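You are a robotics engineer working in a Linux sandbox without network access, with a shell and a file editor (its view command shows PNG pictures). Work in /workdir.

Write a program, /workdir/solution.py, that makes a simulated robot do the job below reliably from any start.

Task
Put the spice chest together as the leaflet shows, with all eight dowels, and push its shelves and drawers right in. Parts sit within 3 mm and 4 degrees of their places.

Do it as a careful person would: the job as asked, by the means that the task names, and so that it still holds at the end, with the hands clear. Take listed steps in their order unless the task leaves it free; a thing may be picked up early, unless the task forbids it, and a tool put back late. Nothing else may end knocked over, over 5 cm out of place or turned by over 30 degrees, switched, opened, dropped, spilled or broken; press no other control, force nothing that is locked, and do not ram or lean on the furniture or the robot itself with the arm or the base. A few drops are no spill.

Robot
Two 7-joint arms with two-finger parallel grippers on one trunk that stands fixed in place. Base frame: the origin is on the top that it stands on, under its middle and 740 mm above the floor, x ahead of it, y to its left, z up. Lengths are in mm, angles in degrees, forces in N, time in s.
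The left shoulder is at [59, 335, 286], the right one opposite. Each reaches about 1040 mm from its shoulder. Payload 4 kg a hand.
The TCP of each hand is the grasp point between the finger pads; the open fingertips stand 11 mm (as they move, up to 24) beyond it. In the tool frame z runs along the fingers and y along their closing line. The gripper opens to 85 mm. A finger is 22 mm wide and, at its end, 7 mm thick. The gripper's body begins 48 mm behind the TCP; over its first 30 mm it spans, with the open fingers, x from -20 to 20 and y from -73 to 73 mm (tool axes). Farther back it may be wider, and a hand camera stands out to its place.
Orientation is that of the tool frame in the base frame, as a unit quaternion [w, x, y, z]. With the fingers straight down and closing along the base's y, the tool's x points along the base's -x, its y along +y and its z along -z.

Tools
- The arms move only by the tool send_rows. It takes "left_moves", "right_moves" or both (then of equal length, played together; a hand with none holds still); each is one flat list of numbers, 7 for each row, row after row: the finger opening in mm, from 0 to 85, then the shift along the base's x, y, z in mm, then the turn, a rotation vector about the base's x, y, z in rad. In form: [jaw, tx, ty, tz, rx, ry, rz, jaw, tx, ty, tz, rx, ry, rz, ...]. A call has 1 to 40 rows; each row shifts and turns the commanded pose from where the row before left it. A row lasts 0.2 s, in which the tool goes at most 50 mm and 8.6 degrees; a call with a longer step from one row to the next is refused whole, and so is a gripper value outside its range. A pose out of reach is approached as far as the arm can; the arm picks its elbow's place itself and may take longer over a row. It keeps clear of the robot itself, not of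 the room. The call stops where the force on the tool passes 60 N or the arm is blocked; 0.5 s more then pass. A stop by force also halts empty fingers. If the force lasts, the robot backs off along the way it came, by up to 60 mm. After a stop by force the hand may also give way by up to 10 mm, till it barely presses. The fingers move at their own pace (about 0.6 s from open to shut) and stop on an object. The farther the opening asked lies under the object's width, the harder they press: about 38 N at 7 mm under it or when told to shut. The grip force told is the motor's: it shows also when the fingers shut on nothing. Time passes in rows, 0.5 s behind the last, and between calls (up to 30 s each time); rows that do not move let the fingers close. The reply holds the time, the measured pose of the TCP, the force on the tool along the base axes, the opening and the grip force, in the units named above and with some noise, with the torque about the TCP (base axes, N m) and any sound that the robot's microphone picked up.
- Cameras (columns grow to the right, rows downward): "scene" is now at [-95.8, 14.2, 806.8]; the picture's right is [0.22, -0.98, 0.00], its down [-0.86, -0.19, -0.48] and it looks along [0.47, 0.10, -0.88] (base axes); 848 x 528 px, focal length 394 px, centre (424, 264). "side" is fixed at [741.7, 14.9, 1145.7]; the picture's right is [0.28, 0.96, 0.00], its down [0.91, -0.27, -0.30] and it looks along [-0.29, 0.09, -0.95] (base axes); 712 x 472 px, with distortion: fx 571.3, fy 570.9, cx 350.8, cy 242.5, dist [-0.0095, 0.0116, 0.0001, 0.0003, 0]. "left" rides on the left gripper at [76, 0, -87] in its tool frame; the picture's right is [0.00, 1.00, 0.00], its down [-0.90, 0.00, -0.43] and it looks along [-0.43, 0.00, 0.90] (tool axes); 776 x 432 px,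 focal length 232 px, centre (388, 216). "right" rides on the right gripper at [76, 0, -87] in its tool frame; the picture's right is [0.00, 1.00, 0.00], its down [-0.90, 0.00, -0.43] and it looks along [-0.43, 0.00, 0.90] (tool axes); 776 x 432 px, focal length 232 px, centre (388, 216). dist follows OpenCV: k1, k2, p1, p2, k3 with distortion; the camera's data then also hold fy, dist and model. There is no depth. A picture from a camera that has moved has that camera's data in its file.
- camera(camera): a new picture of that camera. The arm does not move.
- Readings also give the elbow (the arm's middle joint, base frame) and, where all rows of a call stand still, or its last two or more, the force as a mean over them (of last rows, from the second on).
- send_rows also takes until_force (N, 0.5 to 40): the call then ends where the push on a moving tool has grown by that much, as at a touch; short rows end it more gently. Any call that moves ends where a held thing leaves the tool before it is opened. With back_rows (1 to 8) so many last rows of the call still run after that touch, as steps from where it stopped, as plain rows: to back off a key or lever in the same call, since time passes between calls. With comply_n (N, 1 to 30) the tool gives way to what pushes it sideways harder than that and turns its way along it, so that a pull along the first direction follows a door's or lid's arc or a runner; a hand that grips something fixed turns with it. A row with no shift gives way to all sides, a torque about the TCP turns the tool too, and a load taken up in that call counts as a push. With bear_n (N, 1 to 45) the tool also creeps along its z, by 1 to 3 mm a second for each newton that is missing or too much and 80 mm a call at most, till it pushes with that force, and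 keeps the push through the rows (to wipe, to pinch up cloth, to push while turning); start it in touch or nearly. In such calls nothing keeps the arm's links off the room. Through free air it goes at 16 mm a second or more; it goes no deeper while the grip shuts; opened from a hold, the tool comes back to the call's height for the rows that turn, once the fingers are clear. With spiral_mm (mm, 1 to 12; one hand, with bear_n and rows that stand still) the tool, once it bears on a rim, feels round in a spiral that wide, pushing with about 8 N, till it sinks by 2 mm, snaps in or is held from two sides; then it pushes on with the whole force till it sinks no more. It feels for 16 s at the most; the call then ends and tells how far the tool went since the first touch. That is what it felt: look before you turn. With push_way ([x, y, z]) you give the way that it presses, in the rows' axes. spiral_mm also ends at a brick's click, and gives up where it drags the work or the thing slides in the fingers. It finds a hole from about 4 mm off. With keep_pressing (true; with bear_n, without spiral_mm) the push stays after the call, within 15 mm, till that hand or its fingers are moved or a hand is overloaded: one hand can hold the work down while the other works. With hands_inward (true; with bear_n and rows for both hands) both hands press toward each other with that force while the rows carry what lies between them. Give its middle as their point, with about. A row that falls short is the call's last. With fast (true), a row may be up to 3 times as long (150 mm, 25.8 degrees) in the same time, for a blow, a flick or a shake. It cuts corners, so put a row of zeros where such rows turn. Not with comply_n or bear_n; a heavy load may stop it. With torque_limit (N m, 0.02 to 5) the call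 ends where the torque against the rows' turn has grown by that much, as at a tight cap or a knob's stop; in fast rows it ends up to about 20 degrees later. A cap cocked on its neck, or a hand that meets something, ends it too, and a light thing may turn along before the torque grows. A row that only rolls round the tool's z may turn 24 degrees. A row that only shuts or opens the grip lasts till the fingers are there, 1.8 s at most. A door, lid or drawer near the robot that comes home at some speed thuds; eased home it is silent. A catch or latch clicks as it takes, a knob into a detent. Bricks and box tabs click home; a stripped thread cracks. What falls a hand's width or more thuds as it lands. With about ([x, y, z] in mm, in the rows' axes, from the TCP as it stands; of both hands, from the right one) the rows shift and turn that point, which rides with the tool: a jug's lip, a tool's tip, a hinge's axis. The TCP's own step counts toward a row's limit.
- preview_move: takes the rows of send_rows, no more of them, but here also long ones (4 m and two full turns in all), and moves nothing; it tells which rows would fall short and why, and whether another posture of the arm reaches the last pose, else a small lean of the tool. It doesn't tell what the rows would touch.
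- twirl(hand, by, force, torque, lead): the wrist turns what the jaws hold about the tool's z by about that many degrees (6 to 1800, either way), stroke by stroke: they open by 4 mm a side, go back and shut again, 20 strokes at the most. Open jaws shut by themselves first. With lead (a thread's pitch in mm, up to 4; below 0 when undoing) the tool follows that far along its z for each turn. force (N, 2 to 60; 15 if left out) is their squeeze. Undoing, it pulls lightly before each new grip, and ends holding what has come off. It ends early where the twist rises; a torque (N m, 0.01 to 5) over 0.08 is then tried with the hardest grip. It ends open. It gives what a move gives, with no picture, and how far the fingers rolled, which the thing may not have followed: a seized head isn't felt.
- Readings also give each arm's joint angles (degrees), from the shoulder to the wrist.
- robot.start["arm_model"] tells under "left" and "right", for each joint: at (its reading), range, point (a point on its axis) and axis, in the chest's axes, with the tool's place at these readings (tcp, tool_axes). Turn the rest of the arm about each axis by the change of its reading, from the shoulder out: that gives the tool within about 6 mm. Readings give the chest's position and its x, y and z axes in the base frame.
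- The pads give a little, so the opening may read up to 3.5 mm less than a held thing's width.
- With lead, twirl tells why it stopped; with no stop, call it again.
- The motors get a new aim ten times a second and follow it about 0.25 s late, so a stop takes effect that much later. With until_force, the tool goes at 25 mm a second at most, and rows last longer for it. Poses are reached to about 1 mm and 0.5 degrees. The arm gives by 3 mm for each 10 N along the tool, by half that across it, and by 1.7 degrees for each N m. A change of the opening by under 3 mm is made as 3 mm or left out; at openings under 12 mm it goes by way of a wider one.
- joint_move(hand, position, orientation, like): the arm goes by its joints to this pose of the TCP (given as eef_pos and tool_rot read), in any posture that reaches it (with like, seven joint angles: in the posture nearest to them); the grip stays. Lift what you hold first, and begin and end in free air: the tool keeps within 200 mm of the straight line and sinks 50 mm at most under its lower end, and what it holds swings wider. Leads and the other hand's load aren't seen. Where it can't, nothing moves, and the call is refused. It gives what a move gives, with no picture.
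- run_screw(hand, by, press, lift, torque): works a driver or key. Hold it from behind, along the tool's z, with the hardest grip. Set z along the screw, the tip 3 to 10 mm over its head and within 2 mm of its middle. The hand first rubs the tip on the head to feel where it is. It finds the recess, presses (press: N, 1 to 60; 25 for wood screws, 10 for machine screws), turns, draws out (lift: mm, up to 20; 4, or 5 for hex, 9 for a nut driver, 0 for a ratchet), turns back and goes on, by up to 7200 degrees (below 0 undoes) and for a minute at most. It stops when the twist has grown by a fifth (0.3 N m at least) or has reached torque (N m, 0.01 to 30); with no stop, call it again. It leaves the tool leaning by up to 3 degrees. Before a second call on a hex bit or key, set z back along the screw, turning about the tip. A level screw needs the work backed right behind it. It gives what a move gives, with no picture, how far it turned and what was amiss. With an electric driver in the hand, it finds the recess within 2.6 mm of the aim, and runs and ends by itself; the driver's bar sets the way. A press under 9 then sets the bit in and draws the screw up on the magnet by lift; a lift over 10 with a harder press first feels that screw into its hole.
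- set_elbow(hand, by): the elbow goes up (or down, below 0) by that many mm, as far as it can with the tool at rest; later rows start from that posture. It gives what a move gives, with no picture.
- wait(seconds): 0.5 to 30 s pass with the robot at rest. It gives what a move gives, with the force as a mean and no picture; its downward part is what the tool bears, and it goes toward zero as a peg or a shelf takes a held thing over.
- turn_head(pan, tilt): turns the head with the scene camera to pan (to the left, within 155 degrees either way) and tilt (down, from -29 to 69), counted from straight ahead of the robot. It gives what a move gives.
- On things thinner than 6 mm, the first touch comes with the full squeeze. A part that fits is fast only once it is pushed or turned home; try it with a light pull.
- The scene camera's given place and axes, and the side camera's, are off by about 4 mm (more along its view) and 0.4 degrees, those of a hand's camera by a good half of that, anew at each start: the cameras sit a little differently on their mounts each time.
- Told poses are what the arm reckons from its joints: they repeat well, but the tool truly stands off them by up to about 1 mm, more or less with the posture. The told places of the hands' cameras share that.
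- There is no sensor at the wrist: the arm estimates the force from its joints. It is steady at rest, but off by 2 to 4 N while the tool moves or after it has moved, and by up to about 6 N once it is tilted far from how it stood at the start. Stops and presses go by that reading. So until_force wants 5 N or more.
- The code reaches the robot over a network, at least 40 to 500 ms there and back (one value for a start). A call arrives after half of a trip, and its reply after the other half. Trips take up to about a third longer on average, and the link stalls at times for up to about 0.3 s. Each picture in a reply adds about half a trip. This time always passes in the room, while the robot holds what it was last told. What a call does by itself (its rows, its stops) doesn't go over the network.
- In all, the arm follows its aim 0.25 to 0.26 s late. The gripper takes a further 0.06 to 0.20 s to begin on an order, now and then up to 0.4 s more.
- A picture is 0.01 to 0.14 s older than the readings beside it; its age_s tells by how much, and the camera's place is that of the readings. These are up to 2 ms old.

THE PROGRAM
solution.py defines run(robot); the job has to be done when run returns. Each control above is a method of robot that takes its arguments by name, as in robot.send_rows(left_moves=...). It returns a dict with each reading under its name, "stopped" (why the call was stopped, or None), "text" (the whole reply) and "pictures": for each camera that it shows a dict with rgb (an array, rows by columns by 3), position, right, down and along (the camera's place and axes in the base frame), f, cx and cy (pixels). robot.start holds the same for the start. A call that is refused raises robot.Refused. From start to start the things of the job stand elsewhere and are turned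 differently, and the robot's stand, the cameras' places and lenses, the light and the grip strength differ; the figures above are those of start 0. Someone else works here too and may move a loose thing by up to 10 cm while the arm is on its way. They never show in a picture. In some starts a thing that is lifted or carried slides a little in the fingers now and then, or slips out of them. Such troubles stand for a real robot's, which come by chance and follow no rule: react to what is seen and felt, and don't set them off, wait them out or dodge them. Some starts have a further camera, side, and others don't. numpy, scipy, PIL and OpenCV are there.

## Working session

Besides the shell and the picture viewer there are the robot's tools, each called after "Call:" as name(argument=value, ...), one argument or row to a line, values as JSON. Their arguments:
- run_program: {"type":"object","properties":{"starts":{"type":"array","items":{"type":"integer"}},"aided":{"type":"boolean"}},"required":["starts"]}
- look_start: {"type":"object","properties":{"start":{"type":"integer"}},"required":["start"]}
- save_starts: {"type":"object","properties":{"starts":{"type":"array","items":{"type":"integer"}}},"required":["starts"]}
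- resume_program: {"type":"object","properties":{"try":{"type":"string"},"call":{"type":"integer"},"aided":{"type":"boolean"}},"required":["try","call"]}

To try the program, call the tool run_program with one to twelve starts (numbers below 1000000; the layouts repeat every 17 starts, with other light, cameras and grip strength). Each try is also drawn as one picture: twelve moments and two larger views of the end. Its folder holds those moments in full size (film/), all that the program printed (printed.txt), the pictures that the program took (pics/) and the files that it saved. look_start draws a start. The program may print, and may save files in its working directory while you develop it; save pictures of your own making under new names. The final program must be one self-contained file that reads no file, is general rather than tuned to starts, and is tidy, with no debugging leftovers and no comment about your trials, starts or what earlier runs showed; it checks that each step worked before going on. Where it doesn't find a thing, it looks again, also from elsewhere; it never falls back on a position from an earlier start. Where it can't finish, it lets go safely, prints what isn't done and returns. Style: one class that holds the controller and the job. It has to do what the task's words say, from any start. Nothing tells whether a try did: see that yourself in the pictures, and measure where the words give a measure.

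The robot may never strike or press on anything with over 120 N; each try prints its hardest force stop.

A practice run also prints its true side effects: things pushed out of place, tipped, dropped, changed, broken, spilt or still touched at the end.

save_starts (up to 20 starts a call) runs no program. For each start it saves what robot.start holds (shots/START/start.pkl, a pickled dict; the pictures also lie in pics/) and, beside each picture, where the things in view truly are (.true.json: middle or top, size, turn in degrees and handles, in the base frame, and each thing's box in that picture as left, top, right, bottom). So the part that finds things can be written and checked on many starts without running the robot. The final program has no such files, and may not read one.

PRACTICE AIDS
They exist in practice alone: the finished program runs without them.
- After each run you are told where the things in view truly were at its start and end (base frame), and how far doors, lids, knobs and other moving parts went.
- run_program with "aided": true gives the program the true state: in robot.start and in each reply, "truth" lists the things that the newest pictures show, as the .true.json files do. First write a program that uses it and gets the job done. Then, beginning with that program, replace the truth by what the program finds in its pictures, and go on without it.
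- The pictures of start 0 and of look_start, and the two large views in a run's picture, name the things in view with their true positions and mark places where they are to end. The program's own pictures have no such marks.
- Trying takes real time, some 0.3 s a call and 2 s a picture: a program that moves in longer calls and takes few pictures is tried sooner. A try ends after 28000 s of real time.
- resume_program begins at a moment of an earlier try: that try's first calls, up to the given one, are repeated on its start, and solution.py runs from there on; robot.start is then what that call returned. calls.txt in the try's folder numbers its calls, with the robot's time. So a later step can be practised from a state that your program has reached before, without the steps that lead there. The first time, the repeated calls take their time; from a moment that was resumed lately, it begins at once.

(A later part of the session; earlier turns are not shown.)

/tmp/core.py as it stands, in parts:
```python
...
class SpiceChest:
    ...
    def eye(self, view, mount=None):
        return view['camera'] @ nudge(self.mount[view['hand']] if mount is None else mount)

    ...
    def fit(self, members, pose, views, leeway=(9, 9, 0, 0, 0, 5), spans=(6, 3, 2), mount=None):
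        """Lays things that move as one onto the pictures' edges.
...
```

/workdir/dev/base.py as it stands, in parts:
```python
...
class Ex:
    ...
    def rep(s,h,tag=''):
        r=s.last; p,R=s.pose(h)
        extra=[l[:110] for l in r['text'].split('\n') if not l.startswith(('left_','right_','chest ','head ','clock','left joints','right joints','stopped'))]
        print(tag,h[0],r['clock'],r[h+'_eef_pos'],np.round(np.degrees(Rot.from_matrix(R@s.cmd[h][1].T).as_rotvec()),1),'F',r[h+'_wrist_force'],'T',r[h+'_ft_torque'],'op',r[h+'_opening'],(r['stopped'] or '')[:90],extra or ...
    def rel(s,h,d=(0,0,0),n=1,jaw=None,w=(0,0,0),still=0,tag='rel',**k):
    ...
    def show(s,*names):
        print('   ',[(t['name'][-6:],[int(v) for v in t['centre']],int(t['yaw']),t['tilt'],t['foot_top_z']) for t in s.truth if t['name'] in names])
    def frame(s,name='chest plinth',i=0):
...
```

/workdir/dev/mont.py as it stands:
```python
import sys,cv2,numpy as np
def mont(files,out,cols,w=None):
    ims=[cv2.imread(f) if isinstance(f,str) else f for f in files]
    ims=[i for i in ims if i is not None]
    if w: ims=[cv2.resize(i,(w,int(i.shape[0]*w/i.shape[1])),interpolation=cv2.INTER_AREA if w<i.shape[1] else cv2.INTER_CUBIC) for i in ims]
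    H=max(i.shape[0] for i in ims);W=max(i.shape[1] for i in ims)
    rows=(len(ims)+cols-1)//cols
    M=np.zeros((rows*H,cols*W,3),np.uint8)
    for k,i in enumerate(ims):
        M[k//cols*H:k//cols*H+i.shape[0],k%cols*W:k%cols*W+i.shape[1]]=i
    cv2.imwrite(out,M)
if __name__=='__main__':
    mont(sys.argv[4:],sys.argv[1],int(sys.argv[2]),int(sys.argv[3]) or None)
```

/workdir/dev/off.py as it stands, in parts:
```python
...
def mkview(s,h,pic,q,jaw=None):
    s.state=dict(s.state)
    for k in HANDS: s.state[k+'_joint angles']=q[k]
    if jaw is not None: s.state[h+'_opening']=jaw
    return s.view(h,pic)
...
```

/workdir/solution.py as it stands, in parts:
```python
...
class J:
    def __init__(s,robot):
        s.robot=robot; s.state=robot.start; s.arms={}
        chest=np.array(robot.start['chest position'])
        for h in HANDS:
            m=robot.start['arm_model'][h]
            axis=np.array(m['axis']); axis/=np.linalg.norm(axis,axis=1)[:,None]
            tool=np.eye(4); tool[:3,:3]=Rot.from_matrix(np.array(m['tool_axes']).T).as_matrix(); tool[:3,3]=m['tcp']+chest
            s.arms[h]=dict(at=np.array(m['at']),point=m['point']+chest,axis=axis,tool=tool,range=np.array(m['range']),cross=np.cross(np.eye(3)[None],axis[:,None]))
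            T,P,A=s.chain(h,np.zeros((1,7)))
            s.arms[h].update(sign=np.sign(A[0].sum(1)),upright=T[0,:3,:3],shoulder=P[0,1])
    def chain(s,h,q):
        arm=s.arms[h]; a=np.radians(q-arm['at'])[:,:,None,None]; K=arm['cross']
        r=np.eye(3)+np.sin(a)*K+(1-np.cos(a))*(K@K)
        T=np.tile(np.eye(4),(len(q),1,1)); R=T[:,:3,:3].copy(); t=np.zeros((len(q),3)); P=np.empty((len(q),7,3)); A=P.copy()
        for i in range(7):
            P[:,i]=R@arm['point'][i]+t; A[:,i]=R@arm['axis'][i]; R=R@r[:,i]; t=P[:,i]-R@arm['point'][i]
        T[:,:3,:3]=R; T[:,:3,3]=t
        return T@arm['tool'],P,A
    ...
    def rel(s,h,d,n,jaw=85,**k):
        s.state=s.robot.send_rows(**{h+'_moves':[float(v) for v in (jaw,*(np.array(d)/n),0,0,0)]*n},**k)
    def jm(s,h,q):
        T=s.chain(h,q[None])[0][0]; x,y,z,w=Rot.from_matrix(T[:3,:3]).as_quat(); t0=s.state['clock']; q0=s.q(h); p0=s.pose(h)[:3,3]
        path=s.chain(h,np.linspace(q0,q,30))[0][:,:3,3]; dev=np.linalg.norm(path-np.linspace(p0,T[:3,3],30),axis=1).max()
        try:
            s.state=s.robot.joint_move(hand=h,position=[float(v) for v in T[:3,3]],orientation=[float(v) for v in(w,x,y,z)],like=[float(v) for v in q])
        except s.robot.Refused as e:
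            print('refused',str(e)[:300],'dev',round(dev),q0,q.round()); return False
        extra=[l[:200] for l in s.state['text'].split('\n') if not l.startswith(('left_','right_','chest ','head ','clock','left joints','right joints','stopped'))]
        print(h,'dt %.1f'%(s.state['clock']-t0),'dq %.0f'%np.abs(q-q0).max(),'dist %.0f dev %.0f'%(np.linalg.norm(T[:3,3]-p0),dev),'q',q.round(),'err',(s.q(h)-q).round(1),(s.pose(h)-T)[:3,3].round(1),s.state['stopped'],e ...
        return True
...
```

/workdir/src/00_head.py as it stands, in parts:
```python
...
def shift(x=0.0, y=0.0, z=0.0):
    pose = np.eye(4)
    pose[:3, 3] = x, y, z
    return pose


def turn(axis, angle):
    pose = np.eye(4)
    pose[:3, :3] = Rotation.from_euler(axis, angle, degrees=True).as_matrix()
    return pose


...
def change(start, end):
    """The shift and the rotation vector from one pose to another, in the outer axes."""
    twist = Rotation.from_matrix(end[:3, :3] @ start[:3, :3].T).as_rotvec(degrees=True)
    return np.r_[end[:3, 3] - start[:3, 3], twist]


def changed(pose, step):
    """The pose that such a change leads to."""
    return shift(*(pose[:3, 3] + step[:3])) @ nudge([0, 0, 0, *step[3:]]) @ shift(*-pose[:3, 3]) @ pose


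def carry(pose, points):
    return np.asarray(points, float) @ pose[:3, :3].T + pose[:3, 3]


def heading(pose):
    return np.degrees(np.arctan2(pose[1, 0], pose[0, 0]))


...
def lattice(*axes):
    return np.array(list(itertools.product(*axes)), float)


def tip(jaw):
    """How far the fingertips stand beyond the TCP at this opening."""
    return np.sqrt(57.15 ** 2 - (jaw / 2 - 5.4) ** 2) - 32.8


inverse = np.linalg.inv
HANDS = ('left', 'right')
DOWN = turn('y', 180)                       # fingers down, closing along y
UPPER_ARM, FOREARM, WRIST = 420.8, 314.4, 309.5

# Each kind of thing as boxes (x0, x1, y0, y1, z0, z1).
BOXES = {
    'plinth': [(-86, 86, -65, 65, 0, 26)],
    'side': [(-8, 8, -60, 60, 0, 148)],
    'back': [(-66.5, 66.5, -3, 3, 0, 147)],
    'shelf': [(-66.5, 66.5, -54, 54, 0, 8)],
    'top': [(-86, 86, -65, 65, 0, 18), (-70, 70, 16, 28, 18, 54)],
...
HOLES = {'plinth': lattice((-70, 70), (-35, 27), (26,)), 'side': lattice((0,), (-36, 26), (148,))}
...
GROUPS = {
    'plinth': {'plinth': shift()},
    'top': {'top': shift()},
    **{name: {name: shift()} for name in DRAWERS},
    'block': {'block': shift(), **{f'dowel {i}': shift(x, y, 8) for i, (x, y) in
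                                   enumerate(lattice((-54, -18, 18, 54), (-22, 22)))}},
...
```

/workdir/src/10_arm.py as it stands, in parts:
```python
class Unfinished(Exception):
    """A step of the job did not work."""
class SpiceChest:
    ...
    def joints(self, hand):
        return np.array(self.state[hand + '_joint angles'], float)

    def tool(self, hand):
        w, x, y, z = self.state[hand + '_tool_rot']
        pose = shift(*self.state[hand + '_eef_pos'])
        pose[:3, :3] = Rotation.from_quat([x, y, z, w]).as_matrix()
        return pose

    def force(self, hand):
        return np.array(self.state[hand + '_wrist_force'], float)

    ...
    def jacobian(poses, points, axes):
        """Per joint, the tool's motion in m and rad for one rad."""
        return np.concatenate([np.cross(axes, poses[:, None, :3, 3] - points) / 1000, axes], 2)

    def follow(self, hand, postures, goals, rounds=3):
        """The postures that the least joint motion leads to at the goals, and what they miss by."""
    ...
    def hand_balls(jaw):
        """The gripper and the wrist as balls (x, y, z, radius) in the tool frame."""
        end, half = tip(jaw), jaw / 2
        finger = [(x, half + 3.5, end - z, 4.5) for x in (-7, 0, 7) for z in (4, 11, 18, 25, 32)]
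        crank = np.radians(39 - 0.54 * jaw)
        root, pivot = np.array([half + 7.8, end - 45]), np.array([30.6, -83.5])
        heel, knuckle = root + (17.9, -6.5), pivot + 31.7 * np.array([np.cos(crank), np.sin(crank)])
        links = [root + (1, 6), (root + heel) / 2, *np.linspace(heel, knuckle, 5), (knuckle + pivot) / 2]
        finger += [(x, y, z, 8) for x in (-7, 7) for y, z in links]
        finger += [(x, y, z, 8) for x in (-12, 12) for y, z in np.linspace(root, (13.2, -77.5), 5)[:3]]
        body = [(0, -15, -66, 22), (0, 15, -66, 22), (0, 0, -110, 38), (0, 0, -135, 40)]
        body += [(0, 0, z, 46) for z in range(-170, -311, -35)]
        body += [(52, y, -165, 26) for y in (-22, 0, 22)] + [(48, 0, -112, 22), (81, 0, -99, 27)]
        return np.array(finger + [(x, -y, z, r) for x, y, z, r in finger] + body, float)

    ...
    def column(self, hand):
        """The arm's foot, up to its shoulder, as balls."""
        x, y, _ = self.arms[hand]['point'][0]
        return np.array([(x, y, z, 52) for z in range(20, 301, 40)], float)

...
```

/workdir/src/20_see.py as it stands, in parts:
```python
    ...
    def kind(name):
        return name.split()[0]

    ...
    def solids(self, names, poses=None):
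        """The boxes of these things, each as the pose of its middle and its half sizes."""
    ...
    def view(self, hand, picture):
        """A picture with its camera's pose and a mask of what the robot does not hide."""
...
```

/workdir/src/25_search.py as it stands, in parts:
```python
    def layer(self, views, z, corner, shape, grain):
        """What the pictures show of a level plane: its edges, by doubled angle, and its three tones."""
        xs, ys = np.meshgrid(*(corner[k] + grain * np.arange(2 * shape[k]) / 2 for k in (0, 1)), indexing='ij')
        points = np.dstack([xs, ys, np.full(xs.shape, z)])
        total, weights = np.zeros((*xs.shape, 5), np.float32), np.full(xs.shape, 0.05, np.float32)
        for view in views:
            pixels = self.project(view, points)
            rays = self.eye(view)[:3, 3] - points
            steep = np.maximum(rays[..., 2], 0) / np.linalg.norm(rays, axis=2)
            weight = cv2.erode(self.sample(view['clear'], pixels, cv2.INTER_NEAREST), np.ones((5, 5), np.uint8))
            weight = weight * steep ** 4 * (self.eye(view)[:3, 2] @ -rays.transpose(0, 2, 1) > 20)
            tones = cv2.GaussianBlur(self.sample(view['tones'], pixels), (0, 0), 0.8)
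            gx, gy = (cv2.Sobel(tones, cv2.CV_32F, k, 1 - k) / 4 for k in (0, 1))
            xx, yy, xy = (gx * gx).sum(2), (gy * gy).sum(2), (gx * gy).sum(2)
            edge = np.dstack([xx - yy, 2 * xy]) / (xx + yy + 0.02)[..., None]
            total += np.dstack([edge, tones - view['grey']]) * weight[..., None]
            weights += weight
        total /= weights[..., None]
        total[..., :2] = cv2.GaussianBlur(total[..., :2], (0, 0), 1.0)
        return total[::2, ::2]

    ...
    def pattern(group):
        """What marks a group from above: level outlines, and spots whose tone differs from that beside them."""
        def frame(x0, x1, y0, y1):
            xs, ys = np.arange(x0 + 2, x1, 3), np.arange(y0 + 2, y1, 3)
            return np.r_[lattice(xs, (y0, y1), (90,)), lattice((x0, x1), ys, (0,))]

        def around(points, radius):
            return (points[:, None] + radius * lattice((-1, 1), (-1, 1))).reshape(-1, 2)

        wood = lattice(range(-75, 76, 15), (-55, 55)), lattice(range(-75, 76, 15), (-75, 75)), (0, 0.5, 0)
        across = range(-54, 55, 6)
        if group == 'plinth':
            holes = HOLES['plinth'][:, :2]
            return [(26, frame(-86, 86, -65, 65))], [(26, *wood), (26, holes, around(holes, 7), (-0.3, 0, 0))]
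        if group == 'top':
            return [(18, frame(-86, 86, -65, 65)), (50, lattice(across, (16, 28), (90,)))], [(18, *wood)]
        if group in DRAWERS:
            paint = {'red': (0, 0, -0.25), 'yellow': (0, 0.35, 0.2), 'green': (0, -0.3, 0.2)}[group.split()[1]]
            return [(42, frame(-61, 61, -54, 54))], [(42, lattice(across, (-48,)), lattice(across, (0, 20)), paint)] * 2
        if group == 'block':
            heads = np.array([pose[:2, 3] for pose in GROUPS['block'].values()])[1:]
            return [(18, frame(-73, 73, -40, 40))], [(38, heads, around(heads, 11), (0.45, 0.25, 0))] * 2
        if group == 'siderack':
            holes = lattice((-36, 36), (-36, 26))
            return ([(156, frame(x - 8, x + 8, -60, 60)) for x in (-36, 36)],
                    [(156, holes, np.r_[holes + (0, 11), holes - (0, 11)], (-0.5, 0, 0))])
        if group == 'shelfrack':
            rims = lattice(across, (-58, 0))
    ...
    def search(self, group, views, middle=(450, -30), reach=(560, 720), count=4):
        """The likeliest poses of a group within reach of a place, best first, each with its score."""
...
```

```bash
cd /workdir; python3 - <<'E'
f='/workdir/src/25_search.py'; s=open(f).read()
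a=s.index("            paint = {"); b=s.index("        if group == 'block'")
s=s[:a]+'''            warm, green = {'red': (0.3, -0.25), 'yellow': (0.35, 0.2), 'green': (-0.35, 0.2)}[group.split()[1]]
            front = 42, lattice(across, (-48,)), lattice(across, (-10, 10, 30))
            return [(42, frame(-61, 61, -54, 54))], [(*front, (0, warm, 0)), (*front, (0, 0, green))]
'''+s[b:]
open(f,'w').write(s)
f='/workdir/src/00_head.py'; s=open(f).read()
s=s.replace("UPPER_ARM, FOREARM, WRIST = 420.8, 314.4, 309.5\n","""UPPER_ARM, FOREARM, WRIST = 420.8, 314.4, 309.5
STIFFNESS = np.array([520, 520, 520, 520, 130, 130, 130])          # of the joints, N m per rad
CAMERA = np.array([76.0, 0, -87])           # a hand camera's place in the tool frame
""")
open(f,'w').write(s)
E
cat > src/30_move.py <<'E'

    # ------------------------------------------------------------------ planning

    def load(self, name, grip):
        """A held thing as small balls in the tool frame; grip is the tool's pose in its frame."""
        points = [lattice(*(np.linspace(low, high, int((high - low) / 28) + 2) for low, high in box))
                  for box in np.reshape(BOXES[self.kind(name)], (-1, 3, 2))]
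        points = carry(inverse(grip), np.concatenate(points))
        return np.c_[points, np.zeros(len(points))]

    def gap(self, balls, skip=(), table=True):
        """For each set of balls, the least distance to the table and the things, up to 60 mm."""
        flat = balls.reshape(-1, 4).astype(np.float32)
        least = np.minimum(flat[:, 2] - flat[:, 3], 60) if table else np.full(len(flat), 60, np.float32)
        for pose, half in self.solids([name for name in self.where if name not in skip]):
            extent = np.abs(pose[:3, :3]) @ half + 60
            near = np.flatnonzero(flat[:, 2] - flat[:, 3] < pose[2, 3] + extent[2])
            near = near[(np.abs(flat[near, :2] - pose[:2, 3]) < extent[:2] + flat[near, 3:]).all(1)]
            beyond = np.abs((flat[near, :3] - pose[:3, 3]) @ pose[:3, :3]) - half
            distance = np.linalg.norm(np.maximum(beyond, 0), axis=1) + np.minimum(beyond.max(1), 0)
            least[near] = np.minimum(least[near], distance - flat[near, 3])
        return least.reshape(balls.shape[:-1]).min(-1)

    def room(self, hand, postures, jaw, skip=(), load=None, other=None):
        """The free room round the arm, and round what it carries, in each posture."""
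        extra = self.hand_balls(jaw) if load is None else np.r_[self.hand_balls(jaw), load]
        balls = self.balls(hand, postures, extra)
        least = self.gap(balls, skip)
        mate = HANDS[hand == 'left']
        other = self.body(mate) if other is None else other
        outer = balls[:, 12:] if load is not None else balls[:, 12:][:, balls[0, 12:, 3] > 20]
        for own, rest in ((balls[:, balls[0, :, 3] > 20], other[other[:, 3] > 20]), (outer, self.column(hand))):
            for ball in rest:
                least = np.minimum(least, (np.linalg.norm(own[..., :3] - ball[:3], axis=2) - own[..., 3]).min(1)
                                   - ball[3] - 15)
        return least

    def margin(self, hand, postures):
        limits = self.arms[hand]['range']
        return np.minimum(postures - limits[:, 0], limits[:, 1] - postures).min(-1)

    def rate(self, hand, routes, jaw, skip=(), start=None):
        """The cost of the best way to run each route of tool poses, and the posture to enter it in."""
        routes = np.array(routes)
        ways = lattice(range(len(routes)), (0, 20, -20, 40, -40, 65, -65), (1, -1))
        which = ways[:, 0].astype(int)
        posture, miss = self.postures(hand, routes[which, -1], ways[:, 1], ways[:, 2])
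        path = [posture]
        for k in range(routes.shape[1] - 2, -1, -1):
            posture, off = self.follow(hand, posture, routes[which, k])
            path.insert(0, posture)
            miss = np.maximum(miss, off)
        path = np.stack(path, 1)
        margin = self.margin(hand, path).min(1)
        start = self.joints(hand) if start is None else start
        cost = (np.abs(path[:, 0] - start).max(1) / 25 + np.abs(ways[:, 1]) / 12 + np.maximum(15 - margin, 0) / 2
                + np.maximum(40 - path[..., 3].min(1), 0) / 3 + np.maximum(25 - np.abs(path[..., 5]).min(1), 0) / 5)
        cost[(miss > 0.5) | (margin < 4) | (path[..., 3].min(1) < 14)] = np.inf
        alive = np.flatnonzero(np.isfinite(cost))
        if len(alive):
            mate = HANDS[hand == 'left']
            parked = self.balls(mate, self.rest(mate)[None], self.hand_balls(85))[0]
            room = self.room(hand, path[alive].reshape(-1, 7), jaw, skip, other=np.r_[self.column(mate), parked])
            room = room.reshape(len(alive), -1).min(1)
            cost[alive] += np.where(room < 0, np.inf, np.maximum(14 - room, 0) ** 2 / 8)
        best = cost.reshape(len(routes), -1).argmin(1) + np.arange(len(routes)) * (len(ways) // len(routes))
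        return cost[best], path[best, 0]

    def perch(self, hand, bearing, radius, tilt=0):
        """A posture high over the table, with the camera on the far side."""
        pose = (shift(*self.arms[hand]['shoulder'][:2]) @ turn('z', bearing) @ shift(radius, 0, 380)
                @ turn('y', -tilt) @ turn('z', 180) @ DOWN)
        return self.postures(hand, pose[None], np.zeros(1), np.ones(1))[0][0]

    def rest(self, hand):
        return self.perch(hand, 15 if hand == 'left' else -15, 320)

    def way(self, hand, goal):
        """A free way to a posture: how far to rise first and to sink last, and the postures between."""
        skip, load = (), None
        if self.held[hand]:
            name, grip = self.held[hand]
            skip = self.riders(name)
            load = np.concatenate([self.load(each, inverse(self.where[each]) @ self.where[name] @ grip)
                                   for each in skip])
        heights = np.arange(0, 321, 40.0)
        ends = []
        for posture in (self.joints(hand), goal):
            pose, stack = self.chain(hand, posture[None])[0][0], [posture]
            for height in heights[1:]:
                (posture,), (miss,) = self.follow(hand, posture[None], (shift(z=height) @ pose)[None])
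                if miss > 0.5 or self.margin(hand, posture) < 4 or posture[3] < 18:
                    break
                stack.append(posture)
            room = self.room(hand, np.array(stack), self.jaw[hand], skip, load)
            ends.append((stack[:np.argmax(np.r_[room, -99] < min(room[0], 10) - 3)], room))
        options = []
        for (up, first), (down, last) in itertools.product(enumerate(ends[0][0]), enumerate(ends[1][0])):
            for arch in (0, 20, 40):
                middle = (first + last) / 2 + arch * np.array([0, -1, 0, 0, 0, 0.5, 0])
                middle[5] -= arch * (middle[5] < 0)
                stops = [first, middle, last] if arch else [first, last]
                effort = np.abs(np.diff(stops, axis=0)).max(1).sum() / 20 + arch / 5
                options.append((effort + (up + down) / 5 + 0.6 * (up > 0) + 0.6 * (down > 0), up, down, stops))
        fallback = 0, None
        for _, up, down, stops in sorted(options, key=lambda option: option[0]):
            path = np.concatenate([np.linspace(a, b, int(np.abs(b - a).max() / 3) + 4)
                                   for a, b in itertools.pairwise(stops)])
            if self.margin(hand, path).min() < min(3, self.margin(hand, stops[0])):
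                continue
            room = self.room(hand, path, self.jaw[hand], skip, load).min()
            if room >= 25 or room >= max(min(ends[0][1][up], ends[1][1][down]) - 2, 12):
                return heights[up], heights[down], stops
            if room > fallback[0] + 1:
                fallback = room, (heights[up], heights[down], stops)
        if fallback[1] is None:
            raise Unfinished(f'the {hand} arm finds no free way')
        return fallback[1]

    # ------------------------------------------------------------------ moving

    def riders(self, name):
        """The things that move with this one."""
        return [each for each, group in self.group.items() if group == self.group[name]]

    def put(self, name, pose):
        """Notes a thing's new pose, and that of all that moves with it."""
        motion = pose @ inverse(self.where[name])
        for each in self.riders(name):
            self.where[each] = motion @ self.where[each]

    def call(self, control, **arguments):
        self.state = getattr(self.robot, control)(**arguments)
        for hand, held in self.held.items():
            if held:
                self.put(held[0], self.tool(hand) @ inverse(held[1]))
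        return not self.state['stopped'] and 'out of reach' not in self.state['text']

    def go(self, hand, goal, jaw=None, step=45, pause=0, **options):
        """Takes the tool straight to a pose; tells whether nothing stopped it."""
        if jaw is not None:
            self.jaw[hand] = float(jaw)
        move = change(self.aim[hand], goal)
        count = int(np.ceil(max(np.linalg.norm(move[:3]) / step, np.linalg.norm(move[3:]) / 8, 0.5)))
        row = [self.jaw[hand], *(move[:3] / count).tolist(), *np.radians(move[3:] / count).tolist()]
        rows = row * count + [self.jaw[hand], 0, 0, 0, 0, 0, 0] * pause
        for first in range(0, len(rows), 280):
            if not self.call('send_rows', **{hand + '_moves': rows[first:first + 280]}, **options):
                self.aim[hand] = self.tool(hand)
                return False
        self.aim[hand] = goal
        return True

    def glide(self, hand, goal, **options):
        """A move through free air, which has to arrive."""
        if not self.go(hand, goal, **options):
            raise Unfinished(f'the {hand} hand was stopped: {self.state["stopped"] or "out of reach"}')

    def grip(self, hand, jaw):
        self.go(hand, self.aim[hand], jaw)
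        return self.state[hand + '_opening']

    def swing(self, hand, goal):
        """Takes the arm to a posture along a straight line in its joints."""
        start = self.joints(hand)
        path = self.chain(hand, np.linspace(start, goal, 9))[0]
        if np.linalg.norm(path[:, :3, 3] - np.linspace(path[0, :3, 3], path[-1, :3, 3], 9), axis=1).max() > 130:
            self.swing(hand, (start + goal) / 2)
            return self.swing(hand, goal)
        x, y, z, w = Rotation.from_matrix(path[-1, :3, :3]).as_quat().tolist()
        arrived = self.call('joint_move', hand=hand, position=path[-1, :3, 3].tolist(), orientation=[w, x, y, z],
                            like=goal.tolist())
        self.aim[hand] = path[-1] if arrived else self.tool(hand)
        if not arrived:
            raise Unfinished(f'the {hand} arm was stopped: {self.state["stopped"]}')

    def travel(self, hand, goal):
        """Takes the arm to a posture round everything known, with the other arm out of the way."""
        mate = HANDS[hand == 'left']
        for each, posture in ((mate, self.rest(mate)), (hand, goal)):
            pose = self.chain(each, posture[None])[0][0]
            move = change(self.tool(each), pose)
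            if np.linalg.norm(move[:3]) < 3 and np.linalg.norm(move[3:]) < 2:
                continue
            up, down, stops = self.way(each, posture)
            if up:
                self.glide(each, shift(z=up) @ self.aim[each])
            for stop in stops[1:]:
                self.swing(each, stop)
            if down:
                self.glide(each, pose)

    def settle(self, hand, goal, within=0.4, tries=4):
        """Brings the tool to a pose as closely as it will go, across its own axis above all."""
        wanted = goal
        for attempt in range(tries):
            self.glide(hand, wanted, step=25)
            miss = change(self.tool(hand), goal)
            across = np.linalg.norm(miss[:3] @ goal[:3, :2])
            if across < within + 0.05 * attempt and abs(miss[:3] @ goal[:3, 2]) < 1 and np.abs(miss[3:]).max() < 0.3:
                break
            wanted = changed(wanted, miss * 0.6)
        return changed(wanted, miss * 0.5) @ inverse(goal)

    def give(self, hand, direction):
        """How the tool's aim runs ahead of it for each newton that it pushes with."""
        motion = self.jacobian(*self.chain(hand, self.joints(hand)[None]))[0]
        twist = motion.T @ (motion[:, :3] @ direction / STIFFNESS)
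        return np.r_[1000 * twist[:3], np.degrees(twist[3:])]

    def press(self, hand, start, direction, touch, depth, limit, trim=np.eye(4)):
        """Pushes along a straight line from start, allowing for the arm's give, so that no side load builds up.

        It expects to meet resistance after touch mm, and ends at depth or at limit newtons.
        Returns how far the tool went; the push is taken off again.
        """
        give = self.give(hand, direction)
        spring = give[:3] @ direction
        skew = give / spring - np.r_[direction, 0, 0, 0]
        idle = self.force(hand) @ direction
        sent, lag, stiff, gone = touch, 0, 0.5, 0
        while True:
            step = np.clip((limit - lag / spring) * spring + 0.5, 1.5, 3.5)
            sent += step
            goal = changed(trim @ start, np.r_[direction * sent, 0, 0, 0] + skew * (lag + stiff * step))
            free = self.go(hand, goal, step=6)
            gone = (self.tool(hand) - start)[:3, 3] @ direction
            stiff = np.clip((sent - gone - lag) / step, 0, 1)
            lag = max(sent - gone, 0)
            if not free or gone >= depth or idle - self.force(hand) @ direction >= limit or lag > 1.6 * limit * spring:
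                break
        self.go(hand, shift(*direction * gone) @ trim @ start, step=8)
        return gone
E
cat > src/40_find.py <<'E'

    # ------------------------------------------------------------------ finding things

    def members(self, name):
        """What moves with this thing, in its frame."""
        return {each: inverse(self.where[name]) @ self.where[each] for each in self.riders(name)}

    def survey(self):
        """Looks over the table with both hands and finds everything."""
        for hand in HANDS:
            self.glide(hand, shift(z=max(380 - self.tool(hand)[2, 3], 0)) @ self.aim[hand], jaw=85)
        views = []
        for hand, stations in (('left', ((-45, 280, 0), (-50, 520, 10), (-20, 520, 10), (10, 520, 10))),
                               ('right', ((-15, 320, 0), (-10, 520, 10), (25, 520, 10), (60, 520, 10), (55, 280, 0)))):
            for station in stations:
                self.travel(hand, self.perch(hand, *station))
                views.append(self.snap(hand))
        self.take_stock(views)

    def take_stock(self, views):
        for group, members in GROUPS.items():
            fits = []
            for pose, score in self.search(group, views):
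                pose, quality, _ = self.fit(members, pose, views)
                fits.append((score + quality, pose))
            merit, pose = max(fits, key=lambda fit: fit[0])
            if merit < 0.9:
                raise Unfinished(f'the {group} was not found')
            for name, place in members.items():
                self.where[name], self.group[name] = pose @ place, group

    @staticmethod
    def above(point, yaw, height, lead=25):
        """The tool's pose, fingers down, that has the camera so high over a point and lead mm past it."""
        return shift(*point) @ turn('z', yaw) @ DOWN @ shift(lead - CAMERA[0], 0, -CAMERA[2] - height)

    def calibrate(self, hand, name):
        """Finds how the hand's camera sits, from pictures of one thing taken with the wrist turned about."""
        point = carry(self.where[name], (0, 0, 25))
        x, y, _ = point - self.arms[hand]['shoulder']
        yaw = np.degrees(np.arctan2(y, x)) + 180
        views = []
        for roll, height, aside in ((-90, 290, 0), (-90, 180, 0), (0, 200, 70), (0, 200, -70), (90, 180, 0), (90, 290, 0)):
            poses = [self.above(point, yaw + roll, height + rise, 10) @ shift(y=aside) for rise in (0, 40, 80, 120)]
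            cost, postures = self.rate(hand, [[pose] for pose in poses], 85)
            if np.isfinite(cost).any():
                self.travel(hand, postures[np.argmin(cost + 3 * np.arange(4))])
                views.append(self.snap(hand))
        pose, quality, _ = self.fit(self.members(name), self.where[name], views, (9, 9, 1, 0, 0, 5), (9, 5, 3, 2, 2),
                                    mount=(1.5, 1.5, 2.5, 0.2, 0.2, 0.2))
        self.put(name, pose)
        return quality
E
cat > dev/hook.py <<'E'


import pickle, time
np.set_printoptions(precision=2,suppress=True,linewidth=220)
class Dev(SpiceChest):
    def __init__(s,robot):
        s.log=[]; s.shots=[]; s.truth=robot.start.get('truth'); s.n=0; s.out=open('log.txt','w'); s.marks={}
        super().__init__(robot)
    def say(s,*a): print('%d@%.0f'%(s.n,s.state['clock']),*a,file=s.out,flush=True)
    def call(s,control,**k):
        s.n+=1; ok=super().call(control,**k)
        if not ok: s.say('STOP',control,s.state['stopped'],[l[:160] for l in s.state['text'].split('\n') if not l.startswith(('left_','right_','chest ','head ','clock','left joints','right joints','stopped'))])
        return ok
    def go(s,h,goal,*a,**k):
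        r=super().go(h,goal,*a,**k)
        s.log.append(dict(n=s.n,h=h,goal=goal,tool=s.tool(h),q=s.joints(h),F=s.force(h),T=s.state[h+'_ft_torque'],op=s.state[h+'_opening'],t=s.state['clock'],ok=r)); return r
    def snap(s,h):
        s.n+=1; r=s.robot.camera(camera=h); p=r['pictures'][h]; s.truth=r.get('truth',s.truth)
        s.shots.append(dict(p,n=s.n,hand=h,q={k:s.joints(k) for k in HANDS},jaw=s.state[h+'_opening'],where=dict(s.where),group=dict(s.group),mount=s.mount[h].copy(),held=s.held[h],tool=s.tool(h),truth=s.truth))
        return s.view(h,p)
    def show(s,*names):
        s.say('   truth',[(t['name'][-6:],[int(v) for v in t['centre']],int(t['yaw']),t['tilt'],t['foot_top_z']) for t in s.truth or [] if any(n in t['name'] for n in names)])
    def mark(s,tag):
        s.marks[tag]=pickle.dumps({k:v for k,v in s.__dict__.items() if k not in('robot','state','log','shots','out','marks','outlines','truth')}); s.say('MARK',tag)
    def restore(s,f,tag): s.__dict__.update(pickle.loads(pickle.load(open(f,'rb'))['marks'][tag]))
    def dump(s): pickle.dump(dict(start={k:v for k,v in s.robot.start.items() if k!='pictures'},views=s.shots,log=s.log,marks=s.marks),open('dump.pkl','wb'))
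def xy(T): return np.r_[T[:3,3],heading(T)]
def run(robot):
    s=Dev(robot)
    try: body(s)
    except BaseException as e:
        import traceback; s.say(traceback.format_exc()[-1500:]); print('FAILED',repr(e)[:200])
    finally: s.dump()
E
cat > dev/mk.sh <<'E'
#!/bin/bash
cd /workdir; cat src/*.py dev/hook.py $1 > solution.py; python3 -m py_compile solution.py
E
cat > dev/lg.sh <<'E'
#!/bin/bash
cd /workdir; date; n=$(ls runs | tail -1 | cut -d_ -f1); for d in runs/${n}_*; do echo "== $d"; grep -E "${2:-.}" $d/log.txt | cut -c1-${1:-220}; done
E
chmod +x dev/*.sh
cat > /tmp/b.py <<'E'
def body(s):
    t=time.time(); s.survey(); s.say('survey',time.time()-t)
    h='right'
    s.say('cal',s.calibrate(h,'plinth'),s.mount[h],xy(s.where['plinth']))
    s.mark('cal')
    Z=np.array([0,0,-1.])
    def radial(p):
        x,y,_=p-s.arms[h]['shoulder']; return np.degrees(np.arctan2(y,x))
    for i,hole in enumerate(HOLES['plinth']):
        name=f'dowel {i}'; yaws=np.arange(0,360,15)
        G=lambda yaw:shift(*s.where[name][:3,3])@turn('z',yaw)@shift(z=38.3)@DOWN
        cost,Q=s.rate(h,[[G(y)@shift(-40,0,-55),G(y)@shift(z=-30),G(y)] for y in yaws],22,[name])
        k=cost.argmin(); yaw=yaws[k]; s.travel(h,Q[k]); s.grip(h,22); v=s.snap(h)
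        T,q,n=s.fit(s.members('block'),s.where['block'],[v],(5,5,2,0,0,3)); s.put('block',T)
        D,q2,n2=s.fit({name:np.eye(4)},s.where[name],[v],(1,1,0,0,0,0),(2,1.5)); s.say(name,'block',xy(T),q,n,'dowel',(D-s.where[name])[:2,3],q2,n2)
        s.where[name]=D
        s.glide(h,G(yaw)@shift(z=-30)); s.settle(h,G(yaw),.6,2); op=s.grip(h,0)
        off=inverse(s.tool(h))@carry(D,(0,0,24)).tolist().__add__([1]); s.say('grip',op,off)
        grip=inverse(D)@s.tool(h); grip=turn('z',heading(grip)+180)@DOWN@shift(-off[0],0,-grip[2,3])
        s.group[name]=name; s.held[h]=name,grip
        s.glide(h,s.aim[h]@shift(z=-45))
        H=lambda yaw:shift(*carry(s.where['plinth'],hole))@turn('z',yaw)@grip
        cost,Q=s.rate(h,[[H(y)@shift(-40,0,-45),H(y)@shift(z=-4),H(y)@shift(z=13)] for y in yaws],8,[name,'plinth'])
        rel=np.array([heading(H(y))-radial(H(y)[:3,3]) for y in yaws])
        cost=cost+6*(np.abs(np.cos(np.radians(rel))) if i%2==0 else np.abs(np.sin(np.radians(rel))))
        k=cost.argmin(); yaw=yaws[k]; s.travel(h,Q[k]); v=s.snap(h); was=xy(s.where['plinth'])
        T,q,n=s.fit(s.members('plinth'),s.where['plinth'],[v],(5,5,1,0,0,3)); s.put('plinth',T); s.say('plinth',xy(T)-was,q,n,'rel',rel[k]%360)
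        start=H(yaw)@shift(z=-3); trim=s.settle(h,start); s.say('miss',change(start,s.tool(h)))
        a=len(s.log); gone=s.press(h,start,Z,3,3+12,26,trim)
        def rep(a):
            for l in s.log[a:]: s.say('     sent %.1f'%((start-l['goal'])[2,3]),(change(start,l['tool']).reshape(2,3)@start[:3,:3]).ravel().round(1),'F',(l['F']@start[:3,:3]).round(1))
        rep(a)
        s.held[h]=None; s.grip(h,22); s.glide(h,H(yaw)@shift(z=-30)); s.grip(h,0); v=s.snap(h)
        P=carry(s.where['plinth'],hole)
        near=lambda:[(t['tilt'],t['foot_top_z']) for t in s.truth if 'dowel' in t['name'] and np.hypot(*(t['centre'][:2]-P[:2]))<40]
        s.say('   after grip',gone-3,near())
        start=shift(*P)@turn('z',heading(H(yaw))+180)@shift(z=19+tip(0)+16-min(gone-3,12)+6)@DOWN; trim=s.settle(h,start,1,2)
        a=len(s.log); gone=s.press(h,start,Z,2,30,40,trim); rep(a)
        s.say('   top at',start[2,3]-gone-tip(0))
        s.glide(h,start@shift(-40,0,-40)); v=s.snap(h); s.say('   after press',near())
        s.where[name]=s.where['plinth']@shift(*hole)@shift(z=-16); s.group[name]='plinth'
    s.mark('dowels')
E
dev/mk.sh /tmp/b.py; cat > /tmp/a.py <<'E'
import sys; sys.path.insert(0,'/workdir/dev')
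from off import *
s,V,tr=survey('runs/010_start17/survey.pkl')
s.take_stock(V); h='right'
yaws=np.arange(0,360,15); name='dowel 0'
G=lambda yaw:shift(*s.where[name][:3,3])@turn('z',yaw)@shift(z=38.3)@DOWN
t=time.time(); cost,Q=s.rate(h,[[G(y)@shift(-40,0,-55),G(y)@shift(z=-30),G(y)] for y in yaws],22,[name]); print(cost,time.time()-t)
t=time.time(); print(s.way(h,Q[cost.argmin()]),time.time()-t)
E
python3 /tmp/a.py
```

```text
[18.34 18.91 19.46 20.6  20.84 20.13 19.13 18.57 18.01 17.43 16.84 16.23 15.61 15.21 15.24 15.25 15.25 15.24 15.22 15.35 15.98 16.59 17.19 17.77] 0.15014123916625977
(np.float64(0.0), np.float64(0.0), [array([52.3, -5.4, -1.5, 98.2, -0.3, 87. ,  1.3]), array([ 57.98,  26.27,  -0.01, 117.15,   0.01,  36.58, -43.  ])]) 0.019406795501708984
```

```bash
cd /workdir; python3 - <<'E'
f='/workdir/src/30_move.py'; s=open(f).read()
s=s.replace("        return least.reshape(balls.shape[:-1]).min(-1)","        least[flat[:, 3] == PAD] *= 4\n        return least.reshape(balls.shape[:-1]).min(-1)")
s=s.replace('''the least distance to the table and the things, up to 60 mm."""''','''the least distance to the table and the things; the pads need less of it."""''')
open(f,'w').write(s)
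f='/workdir/src/10_arm.py'; s=open(f).read()
s=s.replace("end - z, 4.5)","end - z, PAD)"); open(f,'w').write(s)
f='/workdir/src/00_head.py'; s=open(f).read()
s=s.replace("CAMERA = ","PAD = 4.5                                   # radius of the balls that stand for the finger pads\nCAMERA = "); open(f,'w').write(s)
E
dev/mk.sh /tmp/b.py
```

```text
(no output)
```

Call:
run_program(
  starts=[19,20,21],
  aided=true,
)

```text
start 19: the program ran to its end; ended at 253 s after 195 calls; force stops 0; side effects: none; picture: runs/011_start19/film.png
truly, at the start (base frame, mm): chest plinth middle [426.0, 67.0, 13.0], turned -129.0 degrees; chest side middle [148.0, 29.0, 82.0], turned 46.0 degrees; chest side middle [199.0, 81.0, 82.0], turned -134.0 degrees; chest back middle [99.0, -102.0, 82.0], turned 26.0 degrees; chest shelf middle [151.0, -210.0, 62.0], turned 26.0 degrees; chest shelf middle [126.0, -158.0, 62.0], turned 26.0 degrees; fluted dowel middle [428.0, -159.0, 26.0], turned 47.0 degrees; fluted dowel middle [453.0, -133.0, 26.0], turned 47.0 degrees; fluted dowel middle [477.0, -106.0, 26.0], turned 47.0 degrees; fluted dowel middle [502.0, -80.0, 26.0], turned 47.0 degrees; fluted dowel middle [396.0, -129.0, 26.0], turned 47.0 degrees; fluted dowel middle [420.0, -103.0, 26.0], turned 47.0 degrees; fluted dowel middle [445.0, -76.0, 26.0], turned 47.0 degrees; fluted dowel middle [469.0, -50.0, 26.0], turned 47.0 degrees; chest top middle [699.0, 469.0, 27.0], turned -121.0 degrees; spice drawer middle [781.0, 291.0, 21.0], turned 123.0 degrees
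truly, at the end (base frame, mm): chest plinth middle [426.0, 67.0, 13.0], turned -129.0 degrees; chest side middle [148.0, 29.0, 82.0], turned 46.0 degrees; chest side middle [199.0, 81.0, 82.0], turned -134.0 degrees; chest back middle [99.0, -102.0, 82.0], turned 26.0 degrees; chest shelf middle [151.0, -210.0, 62.0], turned 26.0 degrees; chest shelf middle [126.0, -158.0, 62.0], turned 26.0 degrees; fluted dowel middle [427.0, -161.0, 26.0], turned 48.0 degrees; fluted dowel middle [451.0, -134.0, 26.0], turned 47.0 degrees; fluted dowel middle [335.0, -9.0, 4.0], turned -164.0 degrees; fluted dowel middle [491.0, 103.0, 36.0], turned -40.0 degrees; fluted dowel middle [394.0, -131.0, 26.0], turned 48.0 degrees; fluted dowel middle [419.0, -105.0, 26.0], turned 47.0 degrees; fluted dowel middle [355.0, 34.0, 36.0], turned 17.0 degrees; fluted dowel middle [443.0, 142.0, 36.0], turned 63.0 degrees; chest top middle [699.0, 469.0, 27.0], turned -121.0 degrees; spice drawer middle [781.0, 291.0, 21.0], turned 123.0 degrees

start 20: the program ran to its end; ended at 294 s after 198 calls; force stops 0; side effects: none; picture: runs/011_start20/film.png
truly, at the start (base frame, mm): chest plinth middle [421.0, 104.0, 13.0], turned -38.0 degrees; chest side middle [241.0, -47.0, 82.0], turned 44.0 degrees; chest side middle [293.0, 3.0, 82.0], turned -136.0 degrees; chest back middle [60.0, -145.0, 82.0], turned 73.0 degrees; chest shelf middle [174.0, -179.0, 62.0], turned 73.0 degrees; chest shelf middle [119.0, -163.0, 62.0], turned 73.0 degrees; fluted dowel middle [306.0, -240.0, 26.0], turned 40.0 degrees; fluted dowel middle [333.0, -217.0, 26.0], turned 40.0 degrees; fluted dowel middle [361.0, -194.0, 26.0], turned 40.0 degrees; fluted dowel middle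 [388.0, -171.0, 26.0], turned 40.0 degrees; fluted dowel middle [277.0, -207.0, 26.0], turned 40.0 degrees; fluted dowel middle [305.0, -184.0, 26.0], turned 40.0 degrees; fluted dowel middle [333.0, -160.0, 26.0], turned 40.0 degrees; fluted dowel middle [360.0, -137.0, 26.0], turned 40.0 degrees; chest top middle [660.0, 399.0, 27.0], turned 33.0 degrees; spice drawer middle [896.0, 361.0, 21.0], turned 98.0 degrees
truly, at the end (base frame, mm): chest plinth middle [422.0, 104.0, 13.0], turned -39.0 degrees; chest side middle [241.0, -47.0, 82.0], turned 44.0 degrees; chest side middle [293.0, 3.0, 82.0], turned -136.0 degrees; chest back middle [60.0, -145.0, 82.0], turned 73.0 degrees; chest shelf middle [174.0, -179.0, 62.0], turned 73.0 degrees; chest shelf middle [119.0, -163.0, 62.0], turned 73.0 degrees; fluted dowel middle [304.0, -242.0, 26.0], turned 40.0 degrees; fluted dowel middle [331.0, -219.0, 26.0], turned 41.0 degrees; fluted dowel middle [492.0, 80.0, 36.0], turned -50.0 degrees; fluted dowel middle [382.0, 166.0, 37.0], turned -28.0 degrees; fluted dowel middle [275.0, -209.0, 26.0], turned 41.0 degrees; fluted dowel middle [303.0, -186.0, 26.0], turned 41.0 degrees; fluted dowel middle [455.0, 33.0, 28.0], turned 85.0 degrees; fluted dowel middle [344.0, 120.0, 37.0], turned 18.0 degrees; chest top middle [660.0, 399.0, 27.0], turned 33.0 degrees; spice drawer middle [896.0, 361.0, 21.0], turned 98.0 degrees

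start 21: the program ran to its end; ended at 162 s after 86 calls; force stops 0; side effects: none; picture: runs/011_start21/film.png
truly, at the start (base frame, mm): chest plinth middle [454.0, 77.0, 13.0], turned 117.0 degrees; chest side middle [231.0, -35.0, 82.0], turned 41.0 degrees; chest side middle [286.0, 12.0, 82.0], turned -139.0 degrees; chest back middle [140.0, -142.0, 82.0], turned 43.0 degrees; chest shelf middle [222.0, -230.0, 62.0], turned 43.0 degrees; chest shelf middle [182.0, -187.0, 62.0], turned 43.0 degrees; fluted dowel middle [357.0, -185.0, 26.0], turned 54.0 degrees; fluted dowel middle [378.0, -156.0, 26.0], turned 54.0 degrees; fluted dowel middle [399.0, -127.0, 26.0], turned 54.0 degrees; fluted dowel middle [420.0, -98.0, 26.0], turned 54.0 degrees; fluted dowel middle [322.0, -160.0, 26.0], turned 54.0 degrees; fluted dowel middle [343.0, -130.0, 26.0], turned 54.0 degrees; fluted dowel middle [364.0, -101.0, 26.0], turned 54.0 degrees; fluted dowel middle [385.0, -72.0, 26.0], turned 54.0 degrees; chest top middle [666.0, 382.0, 27.0], turned 49.0 degrees; spice drawer middle [816.0, 272.0, 21.0], turned 34.0 degrees
truly, at the end (base frame, mm): chest plinth middle [454.0, 77.0, 13.0], turned 117.0 degrees; chest side middle [231.0, -35.0, 82.0], turned 41.0 degrees; chest side middle [286.0, 12.0, 82.0], turned -139.0 degrees; chest back middle [140.0, -142.0, 82.0], turned 43.0 degrees; chest shelf middle [222.0, -230.0, 62.0], turned 43.0 degrees; chest shelf middle [182.0, -187.0, 62.0], turned 43.0 degrees; fluted dowel middle [357.0, -186.0, 26.0], turned 54.0 degrees; fluted dowel middle [378.0, -157.0, 26.0], turned 54.0 degrees; fluted dowel middle [399.0, -127.0, 26.0], turned 55.0 degrees; fluted dowel middle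 [495.0, -44.0, 4.0], turned 122.0 degrees; fluted dowel middle [321.0, -160.0, 26.0], turned 54.0 degrees; fluted dowel middle [342.0, -131.0, 26.0], turned 54.0 degrees; fluted dowel middle [363.0, -102.0, 26.0], turned 54.0 degrees; fluted dowel middle [517.0, 31.0, 28.0], turned 74.0 degrees; chest top middle [666.0, 382.0, 27.0], turned 49.0 degrees; spice drawer middle [816.0, 272.0, 21.0], turned 34.0 degrees
FAILED Unfinished('the right arm was stopped: stopped (right hand): the held thing left the tool; the commanded pose is now the measured one')
```

```bash
cd /workdir; dev/lg.sh 200 | grep -v sent
```

```text
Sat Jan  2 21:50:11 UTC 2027
== runs/011_start19
21@38 survey 70.31663799285889
33@90 cal 0.9959390862944163 [ 1.25  2.38  1.56 -0.01  0.07 -0.11] [ 426.38   66.61   -0.22 -128.94]
33@90 MARK cal
36@94 dowel 0 block [ 449.18 -104.57    0.5  -132.7 ] 0.7991921869943494 217 dowel [-0.2   0.16] 1.0 18
39@97 grip 7.9 [-0.35 -0.21 14.2   1.  ]
42@100 plinth [-0.15  0.26 -0.08 -0.01] 0.9932885906040269 105 rel 96.31425879990388
43@102 miss [-0.32 -0.2  -0.89  0.    0.    0.06]
56@113    after grip 12.092984436893147 [(0, [21.0, 56.0])]
68@124    top at 52.3056900911875
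70@125    after press [(5, [18.0, 53.0])]
73@128 dowel 1 block [ 449.01 -105.13   -0.77 -132.52] 0.7657171666514182 207 dowel [-0.06  0.13] 1.0 18
76@132 grip 7.9 [-0.05 -0.21 14.07  1.  ]
79@139 plinth [ 0.57 -0.5   0.25 -0.35] 0.7980860181199679 135 rel 357.1804743803532
80@141 miss [ 0.24 -0.08 -0.61  0.   -0.    0.07]
94@154    after grip 13.814800761616738 [(5, [19.0, 55.0])]
105@164 STOP send_rows stopped in row 1 (right hand): the arm was blocked; the commanded pose is now the measured one ['stops so far: 1']
106@164    top at 53.1056900911875
108@165    after press [(5, [18.0, 54.0])]
111@169 dowel 2 block [ 448.39 -105.59   -0.52 -132.7 ] 0.8252694669194246 191 dowel [0.22 0.01] 1.0 19
115@174 grip 7.9 [ 0.09 -0.15 13.92  1.  ]
118@178 plinth [ 0.22  0.04 -0.03  0.13] 0.8724578349821029 138 rel 276.0673501794852
122@182 miss [ 0.   -0.39  0.36  0.11 -0.03  0.01]
135@193    after grip 13.13549705434086 [(1, [19.0, 54.0])]
147@204    top at 51.905690091187495
149@205    after press [(3, [18.0, 53.0])]
152@210 dowel 3 block [ 447.22 -106.15   -0.96 -132.06] 0.868937234157646 185 dowel [ 0.55 -0.4 ] 1.0 19
156@214 grip 7.9 [ 0.7   0.18 14.46  1.  ]
159@220 plinth [-0.39 -0.14 -0.09  0.09] 0.7277421156975848 97 rel 358.1422875377774
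161@222 miss [ 0.15  0.26  0.12  0.04 -0.11  0.17]
174@234    after grip 9.38310694473632 [(14, [20.0, 56.0])]
193@251    top at 25.905690091187495
195@252    after press []
195@252 MARK dowels
== runs/011_start20
21@43 survey 75.49788689613342
33@96 cal 0.9979959919839679 [ 0.1   0.73  0.07 -0.13 -0.06  0.3 ] [419.77 103.54  -0.12 -38.12]
33@96 MARK cal
36@102 dowel 0 block [ 331.62 -189.81   -0.26 -140.01] 0.9365851426618579 184 dowel [-0.25  0.2 ] 1.0 19
39@106 grip 8.1 [-0.18  0.48 14.66  1.  ]
43@111 plinth [0.08 0.   0.13 0.06] 0.9655172413793104 121 rel 96.81080726311754
47@116 miss [0.4  0.09 0.14 0.   0.   0.14]
60@129    after grip 12.757558894523946 [(3, [21.0, 56.0])]
70@141    top at 53.20569009118749
72@142    after press [(5, [19.0, 55.0])]
75@146 dowel 1 block [ 330.23 -190.21   -0.37 -139.6 ] 0.7572421434407051 208 dowel [0.3  0.18] 0.9473684210526315 19
79@152 grip 8.1 [-0.14 -0.34 14.17  1.  ]
83@160 plinth [ 1.12 -0.16 -0.04 -0.11] 0.9265536723163842 133 rel 6.99858317889867
84@162 miss [-0.18 -0.1  -0.43 -0.16  0.04  0.16]
98@176    after grip 12.22755376896722 [(10, [20.0, 56.0])]
110@190    top at 53.50569009118749
112@191    after press [(13, [19.0, 56.0])]
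116@197 dowel 2 block [ 330.22 -190.57   -0.78 -139.81] 0.8306772760722948 138 dowel [0.06 0.21] 1.0 18
119@201 grip 8.1 [ 0.16  0.2  14.58  1.  ]
123@206 plinth [-0.4   0.34 -0.25 -0.18] 1.0 75 rel 81.87215334346229
126@210 miss [ 0.05 -0.32 -0.4  -0.1   0.05 -0.29]
138@222    after grip 12.696429412907769 [(0, [14.0, 49.0])]
153@239    top at 43.8056900911875
155@241    after press [(1, [10.0, 45.0])]
158@246 dowel 3 block [ 329.39 -190.81   -0.6  -139.3 ] 0.7118188572484393 172 dowel [ 0.02 -0.05] 1.0 19
161@251 grip 8.1 [ 0.23 -0.37 14.1   1.  ]
165@260 plinth [ 0.28 -0.15  0.54 -0.21] 0.7120259162038565 161 rel 5.4318259683533725
169@264 miss [ 0.03 -0.19  0.15  0.04 -0.36  0.32]
183@278    after grip 13.45472403839134 [(8, [18.0, 54.0])]
196@292    top at 52.405690091187495
198@294    after press [(8, [18.0, 54.0])]
198@294 MARK dowels
== runs/011_start21
21@43 survey 73.68840861320496
33@97 cal 0.9980525803310614 [-2.43  1.61 -0.27  0.22  0.11 -0.32] [453.99  77.41  -0.29 117.12]
33@97 MARK cal
36@103 dowel 0 block [ 370.82 -128.45   -0.36 -125.67] 0.9266250226924668 134 dowel [-0.18  0.11] 1.0 19
39@107 grip 8.1 [ 0.08 -0.07 14.46  1.  ]
42@111 plinth [ 0.05 -0.08 -0.18  0.02] 1.0 76 rel 87.17576813873983
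46@116 miss [ 0.12 -0.63  0.01  0.21  0.15 -0.29]
60@131    after grip 13.690032102673214 [(0, [13.0, 48.0])]
75@147    top at 44.20569009118749
77@148    after press [(2, [10.0, 45.0])]
80@153 dowel 1 block [ 370.23 -129.29   -1.12 -125.34] 0.7216705277633781 208 dowel [-0.01  0.09] 0.8947368421052632 19
84@158 grip 8.1 [-0.39 -0.5  14.22  1.  ]
86@162 STOP joint_move stopped (right hand): the held thing left the tool; the commanded pose is now the measured one []
86@162 Traceback (most recent call last):
  File "solution.py", line 846, in run
    try: body(s)
         ~~~~^^^
  File "solution.py", line 875, in body
    k=cost.argmin(); yaw=yaws[k]; s.travel(h,Q[k]); v=s.snap(h); was=xy(s.where['plinth'])
                                  ~~~~~~~~^^^^^^^^
  File "solution.py", line 720, in travel
    self.swing(each, stop)
    ~~~~~~~~~~^^^^^^^^^^^^
  File "solution.py", line 706, in swing
    raise Unfinished(f'the {hand} arm was stopped: {self.state["stopped"]}')
<run_path>.Unfinished: the right arm was stopped: stopped (right hand): the held thing left the tool; the commanded pose is now the measured one
```

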